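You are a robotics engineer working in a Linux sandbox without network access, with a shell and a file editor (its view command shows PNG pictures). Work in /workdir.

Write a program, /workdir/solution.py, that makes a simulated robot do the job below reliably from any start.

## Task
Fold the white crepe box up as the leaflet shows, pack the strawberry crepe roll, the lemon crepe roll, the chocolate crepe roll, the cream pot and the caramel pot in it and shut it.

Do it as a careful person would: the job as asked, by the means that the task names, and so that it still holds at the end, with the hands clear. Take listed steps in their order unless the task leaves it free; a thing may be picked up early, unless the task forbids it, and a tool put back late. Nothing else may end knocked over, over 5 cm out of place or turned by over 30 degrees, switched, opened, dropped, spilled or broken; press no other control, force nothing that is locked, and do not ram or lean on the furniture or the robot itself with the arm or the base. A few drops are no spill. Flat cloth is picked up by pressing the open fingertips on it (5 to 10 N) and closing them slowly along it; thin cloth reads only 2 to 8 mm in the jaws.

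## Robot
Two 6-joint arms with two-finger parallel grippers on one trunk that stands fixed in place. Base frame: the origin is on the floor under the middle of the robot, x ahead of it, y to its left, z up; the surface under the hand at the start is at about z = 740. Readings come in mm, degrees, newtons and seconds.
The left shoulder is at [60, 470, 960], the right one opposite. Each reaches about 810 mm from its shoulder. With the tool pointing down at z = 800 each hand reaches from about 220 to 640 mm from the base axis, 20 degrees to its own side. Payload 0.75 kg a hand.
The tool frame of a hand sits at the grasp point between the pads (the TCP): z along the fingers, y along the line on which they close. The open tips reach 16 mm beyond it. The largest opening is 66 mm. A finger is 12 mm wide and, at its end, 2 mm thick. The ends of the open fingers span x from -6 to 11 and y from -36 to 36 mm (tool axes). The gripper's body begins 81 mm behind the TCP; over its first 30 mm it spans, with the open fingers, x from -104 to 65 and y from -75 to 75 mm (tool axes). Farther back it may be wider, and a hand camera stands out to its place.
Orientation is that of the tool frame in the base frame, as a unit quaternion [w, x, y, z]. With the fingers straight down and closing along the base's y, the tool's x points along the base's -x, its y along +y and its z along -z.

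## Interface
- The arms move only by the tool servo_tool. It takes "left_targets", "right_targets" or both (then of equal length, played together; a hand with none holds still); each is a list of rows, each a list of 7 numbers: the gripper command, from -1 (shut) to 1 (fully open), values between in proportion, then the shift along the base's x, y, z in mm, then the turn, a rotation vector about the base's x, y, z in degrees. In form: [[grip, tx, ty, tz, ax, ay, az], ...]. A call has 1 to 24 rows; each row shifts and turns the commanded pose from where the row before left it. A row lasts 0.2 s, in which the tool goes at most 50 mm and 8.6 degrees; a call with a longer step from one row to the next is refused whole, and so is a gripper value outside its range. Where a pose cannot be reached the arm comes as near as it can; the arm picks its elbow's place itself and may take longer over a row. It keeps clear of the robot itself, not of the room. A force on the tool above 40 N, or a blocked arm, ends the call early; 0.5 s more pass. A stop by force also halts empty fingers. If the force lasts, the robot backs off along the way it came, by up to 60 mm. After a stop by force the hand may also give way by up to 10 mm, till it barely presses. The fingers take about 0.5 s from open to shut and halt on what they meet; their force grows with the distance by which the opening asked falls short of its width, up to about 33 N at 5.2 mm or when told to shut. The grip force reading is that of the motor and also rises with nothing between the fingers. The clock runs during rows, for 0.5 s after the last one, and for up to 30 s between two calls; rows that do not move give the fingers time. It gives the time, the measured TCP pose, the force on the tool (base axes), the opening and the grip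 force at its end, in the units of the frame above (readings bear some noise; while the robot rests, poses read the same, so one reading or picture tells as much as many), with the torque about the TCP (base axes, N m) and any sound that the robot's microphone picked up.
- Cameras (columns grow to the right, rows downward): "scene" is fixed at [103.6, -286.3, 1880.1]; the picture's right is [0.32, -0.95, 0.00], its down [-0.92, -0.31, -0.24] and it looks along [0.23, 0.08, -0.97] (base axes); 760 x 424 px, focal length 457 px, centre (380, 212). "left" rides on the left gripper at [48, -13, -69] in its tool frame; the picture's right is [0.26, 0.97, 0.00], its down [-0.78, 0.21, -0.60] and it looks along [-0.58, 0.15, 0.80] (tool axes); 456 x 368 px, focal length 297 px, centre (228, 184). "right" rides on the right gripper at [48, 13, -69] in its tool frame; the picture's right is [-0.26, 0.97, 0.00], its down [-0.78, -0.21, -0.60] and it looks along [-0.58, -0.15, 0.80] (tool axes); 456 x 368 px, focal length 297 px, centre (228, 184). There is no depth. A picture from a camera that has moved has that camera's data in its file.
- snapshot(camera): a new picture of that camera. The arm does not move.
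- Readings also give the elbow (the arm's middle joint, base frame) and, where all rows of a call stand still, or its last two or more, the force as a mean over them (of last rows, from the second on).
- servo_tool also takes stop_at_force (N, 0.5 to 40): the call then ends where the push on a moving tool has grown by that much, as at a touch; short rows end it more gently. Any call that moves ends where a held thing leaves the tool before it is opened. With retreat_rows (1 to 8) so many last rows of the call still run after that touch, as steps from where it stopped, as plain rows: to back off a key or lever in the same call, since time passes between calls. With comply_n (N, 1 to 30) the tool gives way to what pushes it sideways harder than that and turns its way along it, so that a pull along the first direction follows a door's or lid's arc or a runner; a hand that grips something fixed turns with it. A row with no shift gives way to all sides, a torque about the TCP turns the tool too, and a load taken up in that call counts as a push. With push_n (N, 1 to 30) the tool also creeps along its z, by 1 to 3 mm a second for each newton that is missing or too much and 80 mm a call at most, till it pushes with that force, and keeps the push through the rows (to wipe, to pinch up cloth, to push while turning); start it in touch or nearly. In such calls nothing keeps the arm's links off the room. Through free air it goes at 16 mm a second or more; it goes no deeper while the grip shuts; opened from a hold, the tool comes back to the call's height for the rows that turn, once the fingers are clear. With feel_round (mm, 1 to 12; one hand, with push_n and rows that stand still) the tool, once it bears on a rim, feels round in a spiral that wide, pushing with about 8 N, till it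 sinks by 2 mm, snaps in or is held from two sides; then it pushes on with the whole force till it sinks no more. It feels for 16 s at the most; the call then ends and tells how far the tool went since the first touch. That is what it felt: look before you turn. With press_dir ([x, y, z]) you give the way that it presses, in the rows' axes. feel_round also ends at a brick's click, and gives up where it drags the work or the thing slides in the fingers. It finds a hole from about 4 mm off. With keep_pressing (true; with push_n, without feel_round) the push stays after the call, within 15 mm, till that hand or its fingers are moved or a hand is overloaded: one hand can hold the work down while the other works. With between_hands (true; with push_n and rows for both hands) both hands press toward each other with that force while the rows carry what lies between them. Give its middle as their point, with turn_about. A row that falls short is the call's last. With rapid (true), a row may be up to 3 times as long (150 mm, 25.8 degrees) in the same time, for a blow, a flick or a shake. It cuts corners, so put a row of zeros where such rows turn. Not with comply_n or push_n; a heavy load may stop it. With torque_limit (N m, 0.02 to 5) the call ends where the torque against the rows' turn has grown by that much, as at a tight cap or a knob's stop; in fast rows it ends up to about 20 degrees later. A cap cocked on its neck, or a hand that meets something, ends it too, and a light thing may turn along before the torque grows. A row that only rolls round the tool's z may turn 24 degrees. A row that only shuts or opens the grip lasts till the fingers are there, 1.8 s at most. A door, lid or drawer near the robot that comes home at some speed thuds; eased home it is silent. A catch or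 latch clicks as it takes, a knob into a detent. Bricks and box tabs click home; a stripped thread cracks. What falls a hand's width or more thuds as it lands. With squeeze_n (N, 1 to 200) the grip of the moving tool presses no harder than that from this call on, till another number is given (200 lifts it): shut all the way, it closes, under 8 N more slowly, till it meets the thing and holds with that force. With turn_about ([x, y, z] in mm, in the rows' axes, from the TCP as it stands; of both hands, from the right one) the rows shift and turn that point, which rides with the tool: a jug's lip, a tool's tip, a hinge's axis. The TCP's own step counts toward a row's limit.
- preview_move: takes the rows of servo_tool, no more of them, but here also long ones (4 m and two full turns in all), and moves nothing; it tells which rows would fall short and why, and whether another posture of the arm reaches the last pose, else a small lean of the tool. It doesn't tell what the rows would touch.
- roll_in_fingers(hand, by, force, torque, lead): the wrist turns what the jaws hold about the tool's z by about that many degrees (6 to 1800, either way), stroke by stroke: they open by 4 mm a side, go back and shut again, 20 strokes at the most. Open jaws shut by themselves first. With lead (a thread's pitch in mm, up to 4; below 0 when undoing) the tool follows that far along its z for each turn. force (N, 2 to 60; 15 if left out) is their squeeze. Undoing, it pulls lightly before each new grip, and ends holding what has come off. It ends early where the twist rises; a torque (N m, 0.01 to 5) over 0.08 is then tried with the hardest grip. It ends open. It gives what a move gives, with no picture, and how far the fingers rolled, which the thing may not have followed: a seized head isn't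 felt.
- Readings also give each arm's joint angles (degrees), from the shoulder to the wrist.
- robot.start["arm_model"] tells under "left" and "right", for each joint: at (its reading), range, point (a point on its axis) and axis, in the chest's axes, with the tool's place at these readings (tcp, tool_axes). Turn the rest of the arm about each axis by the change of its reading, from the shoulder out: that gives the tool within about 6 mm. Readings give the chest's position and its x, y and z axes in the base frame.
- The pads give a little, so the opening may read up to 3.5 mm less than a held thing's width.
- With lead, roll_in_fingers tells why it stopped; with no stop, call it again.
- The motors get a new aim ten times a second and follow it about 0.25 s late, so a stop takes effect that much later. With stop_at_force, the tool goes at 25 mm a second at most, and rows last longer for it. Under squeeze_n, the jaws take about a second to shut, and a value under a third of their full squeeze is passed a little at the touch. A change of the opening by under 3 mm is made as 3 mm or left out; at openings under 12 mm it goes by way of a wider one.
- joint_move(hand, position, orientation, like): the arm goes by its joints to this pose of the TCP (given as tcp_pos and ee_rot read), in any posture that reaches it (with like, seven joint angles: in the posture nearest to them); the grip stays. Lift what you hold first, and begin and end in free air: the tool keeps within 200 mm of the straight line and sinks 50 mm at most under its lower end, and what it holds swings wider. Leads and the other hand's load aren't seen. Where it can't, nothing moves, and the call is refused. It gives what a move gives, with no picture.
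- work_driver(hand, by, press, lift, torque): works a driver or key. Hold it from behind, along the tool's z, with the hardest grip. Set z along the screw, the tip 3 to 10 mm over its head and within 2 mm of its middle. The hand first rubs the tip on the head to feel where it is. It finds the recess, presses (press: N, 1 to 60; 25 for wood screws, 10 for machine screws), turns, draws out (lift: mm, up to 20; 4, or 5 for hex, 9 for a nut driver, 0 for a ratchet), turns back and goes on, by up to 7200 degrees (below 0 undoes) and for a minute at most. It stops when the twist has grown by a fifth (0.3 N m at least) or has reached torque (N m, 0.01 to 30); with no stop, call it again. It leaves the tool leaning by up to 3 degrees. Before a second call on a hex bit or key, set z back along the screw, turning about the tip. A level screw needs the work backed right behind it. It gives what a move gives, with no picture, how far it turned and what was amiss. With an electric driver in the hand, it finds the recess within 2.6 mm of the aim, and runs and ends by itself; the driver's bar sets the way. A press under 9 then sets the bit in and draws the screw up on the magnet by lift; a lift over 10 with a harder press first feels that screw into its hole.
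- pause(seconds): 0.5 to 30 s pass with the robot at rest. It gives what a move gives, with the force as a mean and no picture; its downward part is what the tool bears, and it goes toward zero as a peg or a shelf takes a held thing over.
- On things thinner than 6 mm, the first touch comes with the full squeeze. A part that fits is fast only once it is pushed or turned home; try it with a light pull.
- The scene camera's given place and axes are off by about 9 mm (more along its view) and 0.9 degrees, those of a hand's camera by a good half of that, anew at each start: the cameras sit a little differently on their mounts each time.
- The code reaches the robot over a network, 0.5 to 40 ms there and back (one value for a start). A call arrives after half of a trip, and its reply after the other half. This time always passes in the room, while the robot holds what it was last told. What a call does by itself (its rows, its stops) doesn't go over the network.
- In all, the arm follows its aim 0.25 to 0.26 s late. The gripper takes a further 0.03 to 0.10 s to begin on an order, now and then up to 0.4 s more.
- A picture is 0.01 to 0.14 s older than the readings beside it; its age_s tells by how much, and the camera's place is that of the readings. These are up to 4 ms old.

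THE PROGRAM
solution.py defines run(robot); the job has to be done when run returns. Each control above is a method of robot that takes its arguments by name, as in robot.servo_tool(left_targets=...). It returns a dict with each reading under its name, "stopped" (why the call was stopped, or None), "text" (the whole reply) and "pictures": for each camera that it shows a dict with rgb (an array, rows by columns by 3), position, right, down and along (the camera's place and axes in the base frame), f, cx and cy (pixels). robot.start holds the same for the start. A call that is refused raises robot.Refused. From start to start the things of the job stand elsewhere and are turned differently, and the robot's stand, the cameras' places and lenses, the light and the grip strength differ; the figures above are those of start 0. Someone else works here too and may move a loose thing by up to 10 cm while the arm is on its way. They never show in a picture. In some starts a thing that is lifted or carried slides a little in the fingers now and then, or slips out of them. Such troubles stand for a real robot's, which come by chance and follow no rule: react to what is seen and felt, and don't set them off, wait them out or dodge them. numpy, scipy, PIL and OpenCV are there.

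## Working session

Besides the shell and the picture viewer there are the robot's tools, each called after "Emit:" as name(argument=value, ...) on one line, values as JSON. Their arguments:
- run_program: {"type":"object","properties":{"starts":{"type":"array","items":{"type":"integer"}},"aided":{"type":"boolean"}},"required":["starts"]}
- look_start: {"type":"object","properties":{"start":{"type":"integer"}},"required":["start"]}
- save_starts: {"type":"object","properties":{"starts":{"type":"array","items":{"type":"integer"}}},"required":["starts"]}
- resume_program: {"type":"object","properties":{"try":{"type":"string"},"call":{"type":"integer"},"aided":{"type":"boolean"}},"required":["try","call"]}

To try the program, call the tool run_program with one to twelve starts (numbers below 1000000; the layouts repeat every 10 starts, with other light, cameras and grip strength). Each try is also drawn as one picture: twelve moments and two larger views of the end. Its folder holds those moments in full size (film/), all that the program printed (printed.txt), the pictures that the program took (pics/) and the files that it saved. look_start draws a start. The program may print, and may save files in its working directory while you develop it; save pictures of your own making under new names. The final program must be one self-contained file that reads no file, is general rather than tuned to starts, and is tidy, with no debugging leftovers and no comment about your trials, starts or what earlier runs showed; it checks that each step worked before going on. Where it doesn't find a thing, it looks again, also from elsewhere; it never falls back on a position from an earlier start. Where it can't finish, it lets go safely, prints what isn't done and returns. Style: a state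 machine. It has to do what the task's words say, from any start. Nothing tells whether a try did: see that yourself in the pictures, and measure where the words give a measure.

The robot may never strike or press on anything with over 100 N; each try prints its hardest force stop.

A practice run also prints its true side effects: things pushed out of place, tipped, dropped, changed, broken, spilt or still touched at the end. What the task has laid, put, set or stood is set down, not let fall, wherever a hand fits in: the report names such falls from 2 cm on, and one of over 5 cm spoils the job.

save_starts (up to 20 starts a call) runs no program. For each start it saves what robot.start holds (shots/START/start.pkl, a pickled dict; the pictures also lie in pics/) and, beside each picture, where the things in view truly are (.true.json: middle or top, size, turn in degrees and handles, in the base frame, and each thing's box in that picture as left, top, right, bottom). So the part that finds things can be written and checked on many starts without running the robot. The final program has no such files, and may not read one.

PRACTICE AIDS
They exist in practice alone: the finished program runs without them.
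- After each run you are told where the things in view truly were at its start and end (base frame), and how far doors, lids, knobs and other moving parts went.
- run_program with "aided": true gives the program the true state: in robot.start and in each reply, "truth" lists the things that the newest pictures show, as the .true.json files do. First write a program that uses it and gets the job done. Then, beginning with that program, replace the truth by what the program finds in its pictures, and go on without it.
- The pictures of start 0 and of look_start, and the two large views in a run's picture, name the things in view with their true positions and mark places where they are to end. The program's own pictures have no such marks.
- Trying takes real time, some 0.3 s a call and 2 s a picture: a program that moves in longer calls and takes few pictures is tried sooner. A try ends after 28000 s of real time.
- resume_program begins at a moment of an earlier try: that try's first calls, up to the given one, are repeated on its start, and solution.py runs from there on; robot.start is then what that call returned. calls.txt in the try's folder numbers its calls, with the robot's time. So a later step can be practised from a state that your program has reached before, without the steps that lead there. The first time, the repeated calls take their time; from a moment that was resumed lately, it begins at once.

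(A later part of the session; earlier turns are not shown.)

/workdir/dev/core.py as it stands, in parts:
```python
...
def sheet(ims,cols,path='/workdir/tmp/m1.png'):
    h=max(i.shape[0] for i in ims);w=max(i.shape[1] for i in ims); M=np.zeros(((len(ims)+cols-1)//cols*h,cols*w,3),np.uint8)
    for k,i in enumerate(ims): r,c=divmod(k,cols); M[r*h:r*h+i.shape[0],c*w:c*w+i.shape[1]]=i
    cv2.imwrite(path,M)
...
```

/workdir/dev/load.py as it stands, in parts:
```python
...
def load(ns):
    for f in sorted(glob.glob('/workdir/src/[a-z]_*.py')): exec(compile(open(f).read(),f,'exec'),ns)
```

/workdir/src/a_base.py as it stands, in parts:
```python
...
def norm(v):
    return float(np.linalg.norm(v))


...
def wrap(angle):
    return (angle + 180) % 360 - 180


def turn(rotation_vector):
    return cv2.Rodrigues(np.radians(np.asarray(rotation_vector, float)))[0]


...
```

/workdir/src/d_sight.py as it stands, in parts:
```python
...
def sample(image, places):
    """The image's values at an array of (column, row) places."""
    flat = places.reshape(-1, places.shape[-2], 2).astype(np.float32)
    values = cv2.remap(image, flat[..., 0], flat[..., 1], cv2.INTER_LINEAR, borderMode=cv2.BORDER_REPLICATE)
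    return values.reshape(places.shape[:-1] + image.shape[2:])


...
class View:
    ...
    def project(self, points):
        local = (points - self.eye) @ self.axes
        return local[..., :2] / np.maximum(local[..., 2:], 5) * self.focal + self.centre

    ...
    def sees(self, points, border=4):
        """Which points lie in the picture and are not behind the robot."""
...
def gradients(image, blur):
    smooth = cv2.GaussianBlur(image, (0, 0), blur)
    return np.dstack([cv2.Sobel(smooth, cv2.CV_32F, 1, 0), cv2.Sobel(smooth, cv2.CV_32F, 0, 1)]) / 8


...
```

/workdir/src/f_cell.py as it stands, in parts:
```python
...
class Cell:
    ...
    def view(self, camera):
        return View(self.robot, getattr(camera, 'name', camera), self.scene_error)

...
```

View /workdir/tmp/m1.png

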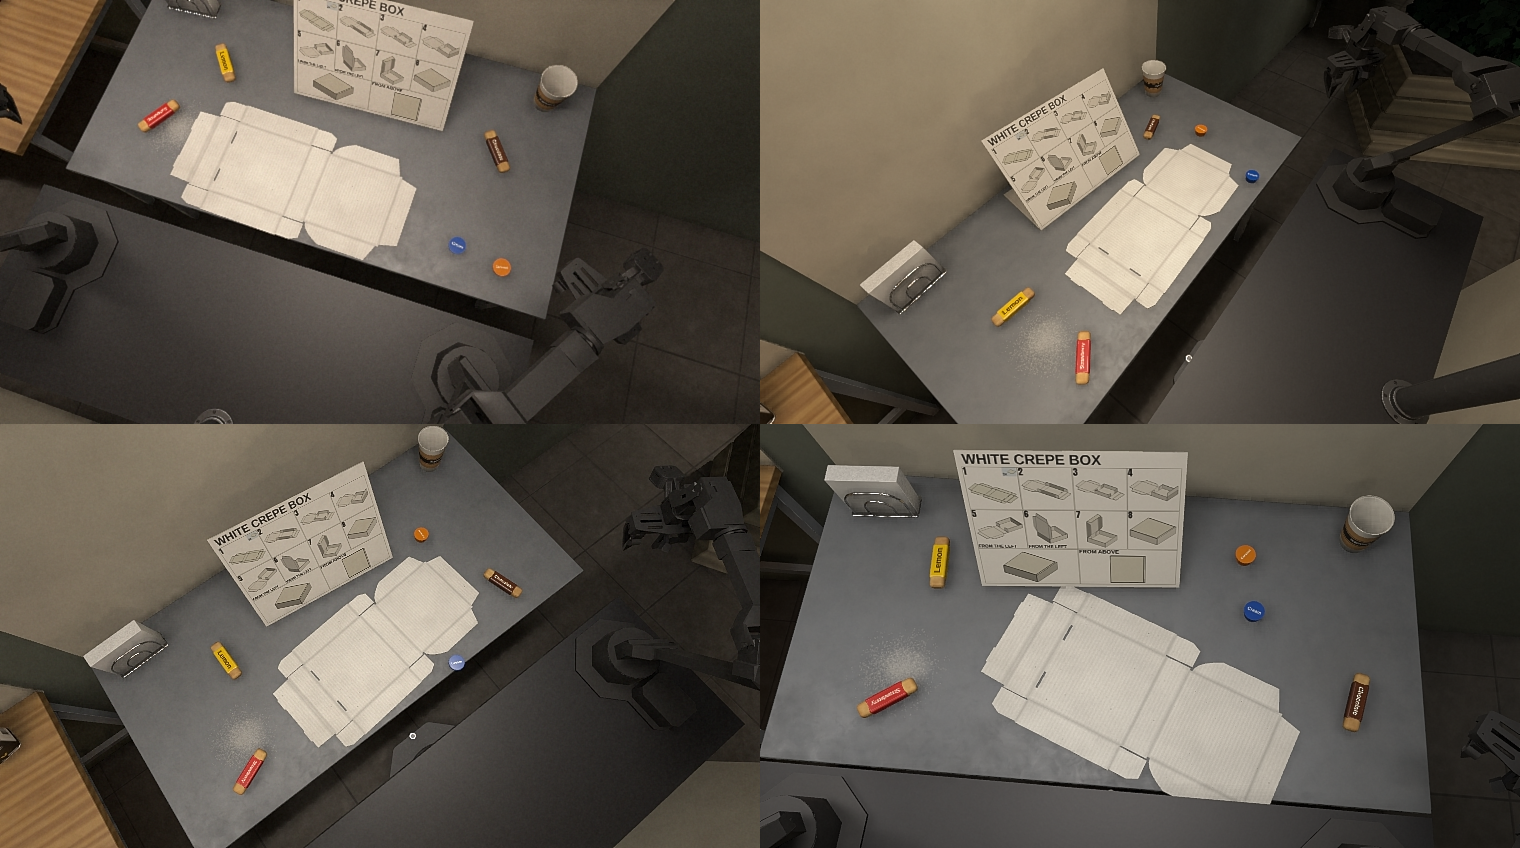

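View /workdir/tmp/m2.png

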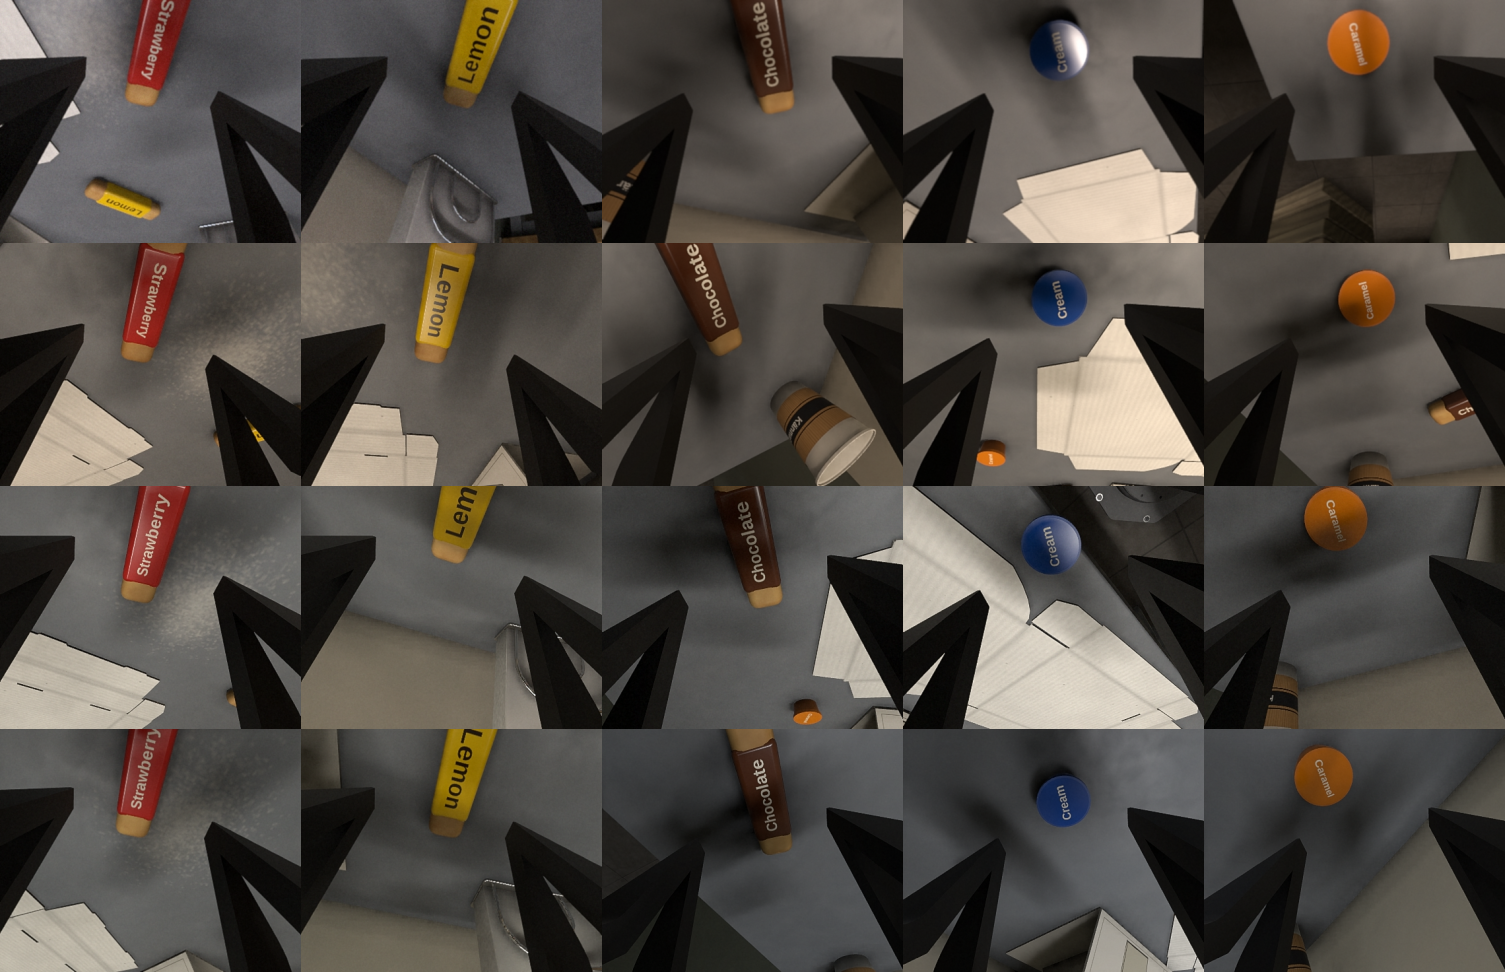

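```bash
cd /workdir; cat > tmp/v2.py <<'E'
import sys; sys.path.insert(0,'/workdir/dev')
from harness import *
import collections
np.set_printoptions(precision=2)
rows=collections.defaultdict(list)
for s in range(10):
    data,T,mir,box=pickle.load(open(f'/workdir/runs/100_start{s}/items.pkl','rb')); m=vec(1,-1 if mir else 1,1)
    for cam,nm,v in data:
        for name,t in T.items():
            if not name.endswith(('roll','pot')) or (nm and nm!=name): continue
            c=np.array(t['centre'])*m; yaw=t['yaw']*m[1]; R=turn(EZ*yaw)
            def col(pts):
                P=pts@R.T+c+EZ*8; P=P[v.sees(P)]
                if len(P)<3: return None
                return np.median(sample(v.rgb.astype(np.float32),v.project(P)[None])[0],0)
            grid=lambda xs,ys: np.array([(x,y,0) for x in xs for y in ys],float)
            bg=col(grid(np.r_[-90:91:10],np.r_[-90:-40:10,40:91:10]))
            parts={'mid':grid(np.r_[-35:36:5],np.r_[-9:10:3]),'end':grid([-53,-50,50,53],[-5,0,5])} if 'roll' in name else {'mid':grid(np.r_[-12:13:3],np.r_[-12:13:3])}
            for k,p in parts.items():
                q=col(p)
                if q is not None: rows[name.split()[0],k,cam=='scene'].append(np.r_[(q/q.sum()),(q/bg)/(q/bg).sum(),(q/bg).max(),bg/bg.sum()])
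for k in sorted(rows):
    a=np.array(rows[k]); print(k,'bal',a[:,3:6].min(0),a[:,3:6].max(0),'v',a[:,6].min().round(1),a[:,6].max().round(1),'bg',a[:,7:].min(0),a[:,7:].max(0))
E
python3 tmp/v2.py
```

```text
('caramel', 'mid', False) bal [0.59 0.32 0.01] [0.64 0.35 0.08] v 1.3 2.2 bg [0.33 0.33 0.31] [0.36 0.34 0.35]
('caramel', 'mid', True) bal [0.55 0.32 0.03] [0.62 0.34 0.12] v 1.8 2.0 bg [0.33 0.33 0.31] [0.35 0.34 0.33]
('chocolate', 'end', False) bal [0.36 0.34 0.18] [0.48 0.36 0.27] v 0.7 2.4 bg [0.32 0.33 0.31] [0.36 0.34 0.35]
('chocolate', 'end', True) bal [0.42 0.33 0.21] [0.45 0.35 0.25] v 1.4 1.8 bg [0.34 0.33 0.31] [0.35 0.34 0.33]
('chocolate', 'mid', False) bal [0.49 0.28 0.12] [0.6  0.31 0.21] v 0.6 0.8 bg [0.32 0.33 0.31] [0.36 0.34 0.35]
('chocolate', 'mid', True) bal [0.38 0.3  0.19] [0.51 0.32 0.3 ] v 0.8 1.1 bg [0.34 0.33 0.31] [0.35 0.34 0.33]
('cream', 'mid', False) bal [0.06 0.26 0.38] [0.3  0.31 0.67] v 0.6 1.4 bg [0.33 0.33 0.28] [0.38 0.34 0.35]
('cream', 'mid', True) bal [0.1  0.28 0.4 ] [0.29 0.31 0.62] v 1.3 1.7 bg [0.33 0.33 0.31] [0.35 0.34 0.34]
('lemon', 'end', False) bal [0.37 0.34 0.2 ] [0.46 0.35 0.29] v 0.8 2.1 bg [0.33 0.33 0.31] [0.36 0.34 0.34]
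('lemon', 'end', True) bal [0.41 0.33 0.21] [0.45 0.35 0.26] v 1.3 1.7 bg [0.34 0.33 0.31] [0.35 0.34 0.33]
('lemon', 'mid', False) bal [0.47 0.39 0.02] [0.55 0.43 0.14] v 1.3 2.0 bg [0.33 0.33 0.31] [0.36 0.34 0.34]
('lemon', 'mid', True) bal [0.45 0.39 0.06] [0.52 0.43 0.16] v 1.7 2.0 bg [0.34 0.33 0.31] [0.35 0.34 0.33]
('strawberry', 'end', False) bal [0.35 0.33 0.2 ] [0.46 0.35 0.32] v 1.0 1.5 bg [0.33 0.33 0.31] [0.36 0.34 0.34]
('strawberry', 'end', True) bal [0.43 0.34 0.21] [0.45 0.35 0.23] v 1.4 1.7 bg [0.34 0.33 0.31] [0.36 0.34 0.33]
('strawberry', 'mid', False) bal [0.49 0.17 0.14] [0.7  0.26 0.25] v 1.1 1.8 bg [0.33 0.33 0.31] [0.36 0.34 0.34]
('strawberry', 'mid', True) bal [0.51 0.21 0.17] [0.61 0.26 0.23] v 1.4 1.8 bg [0.34 0.33 0.31] [0.36 0.34 0.33]
```

```bash
cd /workdir; cat > src/e_goods.py <<'E'
# ------------------------------------------------------------------------------------- goods

TALL = 21.0         # the height of rolls and pots


class Item:
    """A roll or a pot: its size, its colour (ranges of hue, saturation and value) and where it lies."""

    def __init__(self, name, length, width, hues, saturations, values=(.25, 9)):
        self.name, self.length, self.width = name, length, width
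        self.colour = (hues, saturations, values)
        self.round = length == width
        self.place, self.yaw = None, 0.0

    def spine(self, place, yaw):
        """Points along its middle; it reaches half its width from them."""
        reach = (self.length - self.width) / 2
        return place + np.linspace(-reach, reach, 5)[:, None] * vec(cos(yaw), sin(yaw), 0)

    def template(self, yaw, step):
        """Weights that answer to its shape on a chart: positive on it and negative round it."""
        ticks = np.arange(-(count := int((self.length / 2 + 16) / step)), count + 1) * step
        x, y = np.meshgrid(ticks, ticks, indexing='ij')
        along, across = np.abs(x * cos(yaw) + y * sin(yaw)), y * cos(yaw) - x * sin(yaw)
        outside = np.hypot(np.maximum(along - (self.length - self.width) / 2, 0), across) - self.width / 2 - 2
        body = np.clip(-outside / 8, 0, 1)
        ring = np.clip(1 - np.abs(outside - 7) / 7, 0, 1)
        return (body / body.sum()).astype(np.float32), (ring / ring.sum()).astype(np.float32)


def make_items():
    return [Item('strawberry crepe roll', 120, 32, (-20, 13), (.3, 1)),
            Item('lemon crepe roll', 120, 32, (41, 65), (.42, 1)),
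            Item('chocolate crepe roll', 120, 32, (10, 33), (.25, 1), (.2, 1.15)),
            Item('cream pot', 43, 43, (195, 260), (.14, 1)),
            Item('caramel pot', 43, 43, (20, 39), (.62, 1), (.7, 9))]


PASTRY = ((24, 46), (.25, .72), (.55, 9))       # the colour of a roll's bare ends


class Chart:
    """A picture redrawn as a map of a level plane, its colours taken relative to the background's."""

    def __init__(self, view, middle, half, step):
        self.step = step
        x, y = np.meshgrid(*(np.arange(-size, size + 1, step) for size in half), indexing='ij')
        self.points = middle + np.dstack([x, y, np.zeros_like(x)])
        self.seen = view.sees(self.points.reshape(-1, 3), 1).reshape(x.shape)
        rgb = sample(cv2.GaussianBlur(view.rgb.astype(np.float32), (0, 0), 1.5 if view.arm else .5), view.project(self.points))
        self.rgb = rgb / (np.median(rgb[self.seen], 0) + 1 if self.seen.any() else np.float32(255))
        self.hsv = cv2.cvtColor(self.rgb, cv2.COLOR_RGB2HSV)
        self.hsv[..., 0] = (self.hsv[..., 0] + 60) % 360 - 60

    def coloured(self, colour):
        low, high = np.transpose(colour)
        return np.all((self.hsv >= low) & (self.hsv <= high), -1) & self.seen

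    def at(self, image, points):
        """The values, at these points, of an image that is laid out like the chart."""
        return sample(image.astype(np.float32), ((points - self.points[0, 0]) / self.step)[None, :, 1::-1])[0]

    def find(self, item):
        """Where the item lies, as (place, yaw), or None if it isn't on the chart."""
        own = self.coloured(item.colour)
        whole = own if item.round else own | self.coloured(PASTRY)
        whole = cv2.morphologyEx(whole.astype(np.float32), cv2.MORPH_CLOSE, np.ones((int(12 / self.step) | 1,) * 2))
        own, whole = own.astype(np.float32), whole + .3 * ~self.seen

        def best(yaw):
            body, ring = item.template(yaw, self.step)
            share = cv2.filter2D(own, -1, body, borderType=cv2.BORDER_CONSTANT)
            scores = cv2.filter2D(whole.astype(np.float32), -1, body - ring) * np.minimum(share / .3, 1)
            return scores.max(), yaw, np.unravel_index(scores.argmax(), scores.shape)

        score, yaw, cell = max(map(best, [0] if item.round else range(0, 180, 12)))
        if not item.round:
            score, yaw, cell = max(map(best, range(yaw - 8, yaw + 9, 2)))
        self.score = score
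        return (self.points[cell].copy(), float(yaw)) if score > .42 else None

    def bare(self, seeds):
        """Where bare table is: the smooth grey stretches that these points lie on."""
        rough = np.linalg.norm(gradients(np.log(self.hsv[..., 2] + .15), 1.2), axis=2) / self.step
        plain = (rough < .0065) & (self.hsv[..., 1] < .14) & (self.hsv[..., 2] > .42) & (self.hsv[..., 2] < 1.7) & self.seen
        plain = cv2.morphologyEx(plain.astype(np.uint8), cv2.MORPH_OPEN, np.ones((7, 7)))
        labels = cv2.connectedComponents(plain)[1]
        cells = np.round((seeds - self.points[0, 0])[:, :2] / self.step).astype(int).clip(0, np.array(plain.shape) - 1)
        return np.isin(labels, labels[tuple(cells.T)]) & (labels > 0)
E
cat > tmp/v3.py <<'E'
import sys; sys.path.insert(0,'/workdir/dev')
from harness import *
ims=[]
for s in range(10):
    data,T,mir,box=pickle.load(open(f'/workdir/runs/100_start{s}/items.pkl','rb')); m=vec(1,-1 if mir else 1,1)
    t0=time.time(); ch=Chart(data[0][2],vec(540,0,TABLE+12),(360,720),3); out=[]
    for it in make_items():
        t=T[it.name]; c=np.array(t['centre'])*m; yaw=t['yaw']*m[1]
        f=ch.find(it); e=lambda f: '   none   ' if f is None else '%3.0f%3.0f%3.0f'%(*(f[0]-c)[:2],0 if it.round else wrap(2*(f[1]-yaw))/2)
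        o=e(f)+' %.2f'%ch.score
        hv=[d[2] for d in data if d[1]==it.name][0]; c2=Chart(hv,c+EZ*2,(150,150),2); f2=c2.find(it); out.append(o+'/'+e(f2)+' %.2f'%c2.score)
    print(s,' | '.join(out),'%.1f'%(time.time()-t0))
    ch=Chart(data[0][2],vec(540,0,TABLE),(360,720),3)
    seeds=np.array([(x,y,0) for x in range(340,560,30) for y in range(-480,481,30)],float)
    b=ch.bare(seeds); im=(ch.rgb[:,:,::-1]*90).clip(0,255).astype(np.uint8); im[b,1]=np.minimum(255,im[b,1]+50); ims.append(im[::-1,::-1])
sheet(ims,3)
E
python3 tmp/v3.py
```

```text
0  -7  5  0 0.91/  2  0 -2 0.75 |  -6  7  2 0.96/  4 14  0 0.79 |  -3 10  0 1.00/  8 14  0 0.78 |   0  5  0 0.98/  2  8  0 0.88 |   2  6  0 0.91/  0  0  0 0.96 1.9
1  -3  2  1 0.99/  4 -6 -1 0.86 |  -3  2  1 0.92/ -4 -8 -1 0.87 |   0  6  2 0.95/  8  0  2 0.75 |   3 -8  0 0.74/  6  2  0 0.99 |   3  1  0 0.96/  6  6  0 0.99 1.9
2  -3 -2  1 0.99/  6-10  1 0.79 |  -3 -3  1 0.98/  2-10  3 0.78 |   1 -3 -1 0.99/  8  2 -1 0.80 |   1 -1  0 0.87/  4 -2  0 0.99 |   0 -2  0 0.97/  4 -6  0 0.99 1.9
3   0 -4  2 0.99/ 14 -2 -2 0.78 |   2 -2  0 0.99/ 12  2  0 0.75 |   4 -1 -1 0.99/ 16 -2  1 0.72 |   4 -2  0 0.90/  8  0  0 0.99 |   4 -3  0 0.97/ 10  2  0 0.98 1.9
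4   3 -1  1 0.99/ 10-14 -1 0.81 |   3 -3 -2 0.99/ 18 -2 -2 0.58 |   1  0  0 0.99/ 14  2  0 0.84 |   3 -3  0 0.99/  6  2  0 0.99 |   4 -3  0 0.97/  6 -2  0 0.92 1.9
5  -9  1 -1 0.98/ -2 -6 -1 0.75 |  -8  6  1 0.95/  2  6 -1 0.76 |   4  7  0 0.99/ 10  2  2 0.91 |   4  6  0 0.97/  2 10  0 0.99 |   4  9  0 0.98/  4  6  0 0.99 1.9
6   2  4  0 0.99/  4 10  0 0.86 |  -1  2  1 0.96/  8  2 -1 0.83 |   0  4 -1 0.99/ 12  2  1 0.75 |   3  3  0 0.93/  4  0  0 0.97 |   4  3  0 0.96/  4  0  0 0.96 1.8
7   6 -5  0 0.99/ 10-10  0 0.87 |   5 -7  0 0.91/ 10-12 -2 0.84 |  -1 -2  0 0.99/ 12  2  0 0.85 |   2 -3  0 0.97/  2 -4  0 0.99 |   2 -2  0 0.96/  4 -2  0 0.99 1.9
8   5 -1 -1 0.99/  4-10 -1 0.77 |   5 -2  0 0.95/ 16 -2 -2 0.82 |  -2  2 -1 0.99/  8 -2  1 0.82 |  -1 -3  0 0.96/  2  0  0 0.99 |  -2  1  0 0.95/  2 -2  0 0.99 1.8
9   5 -2  0 0.98/  4 -8  0 0.81 |   5 -1  0 0.96/ 16 -2  0 0.77 |   5  1  1 0.99/  8 -8  1 0.75 |   6 -2  0 0.98/ 10  0  0 1.00 |   6 -3  0 0.97/  8 -2  0 0.99 1.8
```

View /workdir/tmp/m1.png

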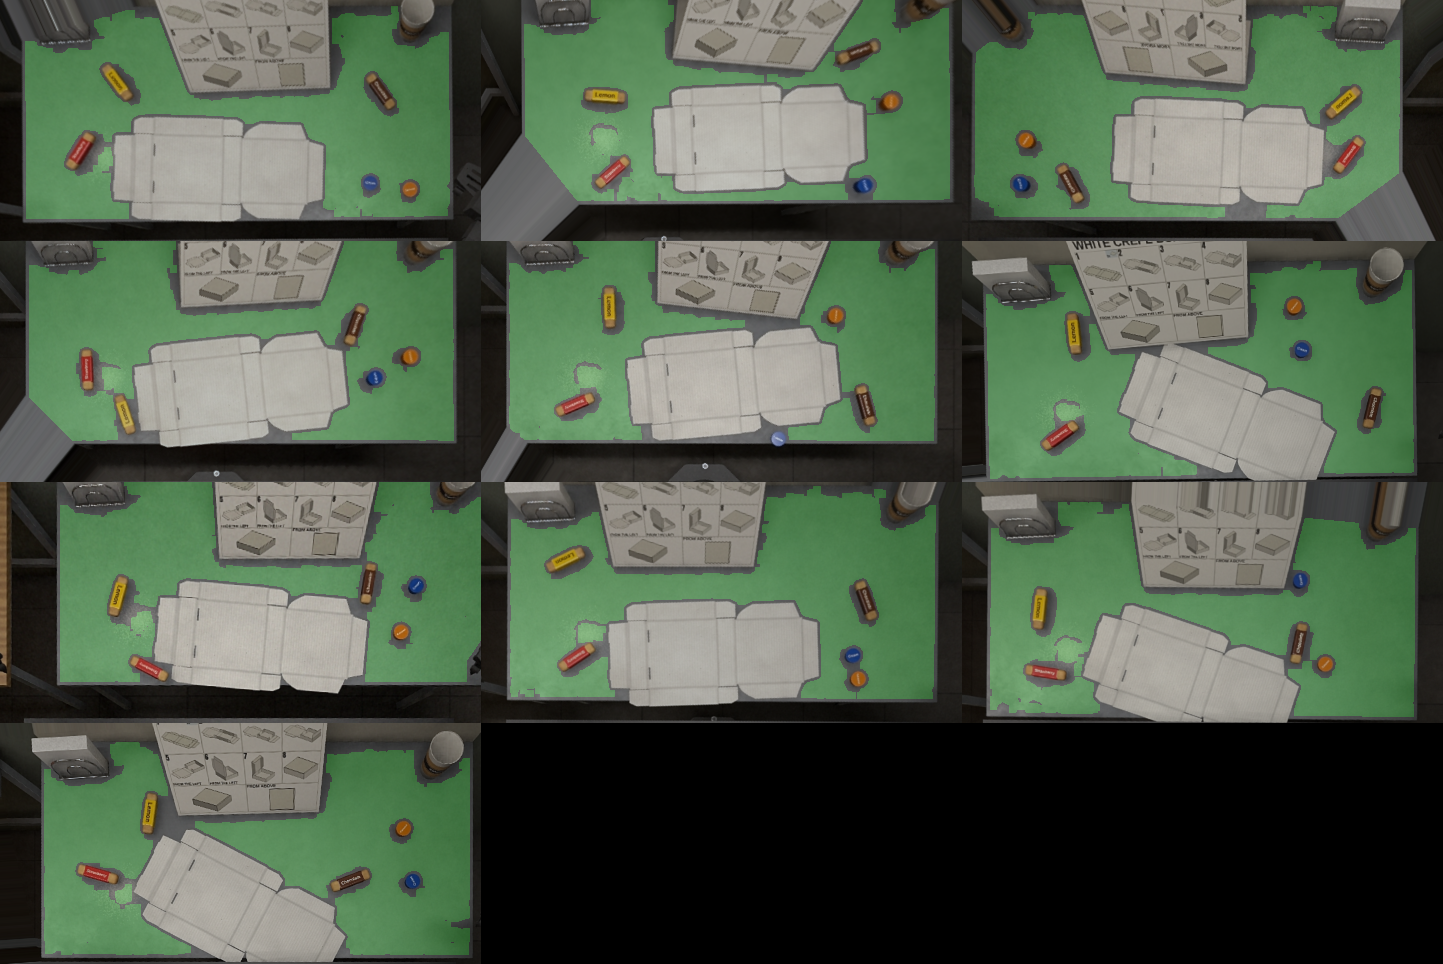

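```bash
cd /workdir; cat runs/076_start3/solution.py; cut -c1-200 runs/076_start3/log.txt | grep -v "^       box" | head -40; cat runs/096_start3/solution.py
```

```text
import sys; sys.path.insert(0,'/workdir/dev')
from harness import *
@experiment
def run(robot):
    j=restore(robot,'068_start3','seated'); r=j.robot; L,R=r.arms
    W=R.aimed()
    for sq in (3,5):
        r.move({R:W._replace(p=W.p+5*EZ,push=-2*EZ)},hold=1); j.note(R,FRONT,'eased')
        r.set_grip(L,15,4)
        r.set_grip(L,0,10,squeeze_n=sq); j.note(R,FRONT,'shut'); j.note(L,[],''); print(r.link.last['left_grasp_force'])
        for f in (15,24,32):
            r.move({R:W._replace(push=-f*EZ)},hold=3); j.note(R,FRONT,'pressed'); print(r.heard, L.opening)
        r.wait(3); j.note(R,FRONT,'waited')
    r.set_grip(L,40,4,squeeze_n=200); j.note(R,FRONT,'open'); save(j,'open')
    j.rise(R,by=50); j.note(R,FRONT,'off'); print(r.heard)
[263] eased r at [326.6 114.3 800.7] err [ 0.3 -1.2 -1.3] F [-0.3  1.7 -0.4] ex [ 1.2  2.8 -3.1] op 0.0 front=90.3 rim=62.9 inner=116.8 sN=88.1 feN=89.9 feF=89.9
[265] shut r at [326.7 113.8 800.6] err [ 0.5 -1.7 -1.4] F [ 0.8  2.  -2.8] ex [ 2.2  5.2 -3.4] op 0.0 front=90.4 rim=55.6 inner=120.4 sN=87.9 feN=89.9 feF=89.9
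[265]  l at [427.3 110.9 758.5] err [-5.6  2.   0.2] F [ 0.4 -0.7  0.6] ex [ 20.4 -19.2 -25.3] op 10.9
3.8
[266] pressed r at [327.7 114.6 798.9] err [ 1.5 -0.9  1.9] F [-1.7 -4.1 21. ] ex [ -1.8  -3.3 -17.5] op 0.0 front=90.2 rim=61.4 inner=116.3 sN=88.0 feN=89.8 feF=89.9
[] 10.6
[267] pressed r at [328.  113.4 797. ] err [ 1.7 -2.1 -0. ] F [-1.1 -1.4 28.5] ex [ -3.1  -5.7 -24.2] op 0.0 front=89.7 rim=78.8 inner=101.5 sN=88.7 feN=89.6 feF=89.9
[] 9.0
[268] pressed r at [328.  113.5 796.9] err [ 1.8 -2.  -0.1] F [-0.9 -4.2 31.2] ex [ -4.2  -8.1 -24. ] op 0.0 front=89.7 rim=80.0 inner=100.4 sN=88.7 feN=89.6 feF=89.9
[] 9.0
!! 269 ['heard: click, click']
[269] waited r at [328.1 113.5 796.8] err [ 1.9 -2.  -0.2] F [-1.4 -4.2 31.6] ex [ -4.4  -8.5 -23.7] op 0.0 front=89.6 rim=80.2 inner=100.2 sN=88.8 feN=89.6 feF=89.9
[270] eased r at [327.  110.8 795.8] err [ 0.8 -4.7 -6.2] F [ 2.1  1.4 -3.6] ex [-0.4  0.1 -0.2] op 0.0 front=89.7 rim=80.2 inner=100.2 sN=88.8 feN=89.6 feF=89.9
[272] shut r at [327.2 111.1 796.9] err [ 0.9 -4.4 -5.1] F [ 0.9  4.6 -3.4] ex [ 1.7  4.6 -2.4] op 0.0 front=89.9 rim=78.3 inner=102.0 sN=88.7 feN=89.6 feF=89.9
[272]  l at [427.5 112.3 757.8] err [-5.4  3.5 -0.5] F [ 1.1 -1.3  2.1] ex [ 20.6 -19.7 -24.8] op 9.0
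11.0
[273] pressed r at [328.  111.1 795.3] err [ 1.7 -4.4 -1.7] F [-4.1 -8.8 20. ] ex [  3.5   9.  -16.5] op 0.0 front=89.7 rim=78.3 inner=102.0 sN=88.7 feN=89.6 feF=89.9
[] 9.0
[274] pressed r at [328.3 111.7 795.2] err [ 2.1 -3.8 -1.8] F [ -4.6 -10.9  32.2] ex [  1.1   3.3 -30.9] op 0.0 front=89.7 rim=78.4 inner=101.9 sN=88.7 feN=89.6 feF=89.9
[] 9.0
[275] pressed r at [328.1 111.7 795.4] err [ 1.9 -3.8 -1.6] F [ -4.8 -12.4  32.3] ex [  1.4   4.  -32.6] op 0.0 front=89.7 rim=78.6 inner=101.8 sN=88.7 feN=89.6 feF=89.9
[] 9.0
[276] waited r at [328.2 112.  795.4] err [ 1.9 -3.5 -1.6] F [ -4.5 -11.1  33. ] ex [  0.    1.1 -30.2] op 0.0 front=89.7 rim=78.9 inner=101.5 sN=88.7 feN=89.6 feF=89.9
[277] open r at [328.3 112.2 795.3] err [ 2.  -3.3 -1.7] F [-3.3 -9.2 31.6] ex [  0.   1. -30.] op 0.0 front=89.5 rim=80.4 inner=98.7 sN=88.7 feN=89.6 feF=89.9
SAVED open call 277
[278] off r at [327.5 114.2 840.6] err [ 1.3 -1.3 -6.4] F [ 0.7  0.6 -5.2] ex [0.4 1.4 1.2] op 0.0 front=89.5 rim=81.1 inner=98.1 sN=88.8 feN=89.6 feF=89.9
[]
import sys; sys.path.insert(0,'/workdir/dev')
from harness import *
@experiment
def run(robot):
    j=restore(robot,'090_start3','ready'); r=j.robot; L,R=r.arms; box=j.box
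    r.link.n=500; r.take(robot.start)
    for a in r.arms: r.restart(a); a.sense[:]=0; a.grip=a.opening
    box['wing',FAR]=0; box.pose[:2]=357,10; box.pose[5]=2.4
    name=('wing',FAR)
    r.move({R:Way(R.aimed().p+EZ*40,R.aimed().R)})
    for i in range(5):
        if j.box[name]>30: break
        j.pinch(R,name,30)
    if true(j,name)<28: return
    j.hem(R,name,30,170)
    j.hem(R,name,30,170)
    save(j,'ready')
```

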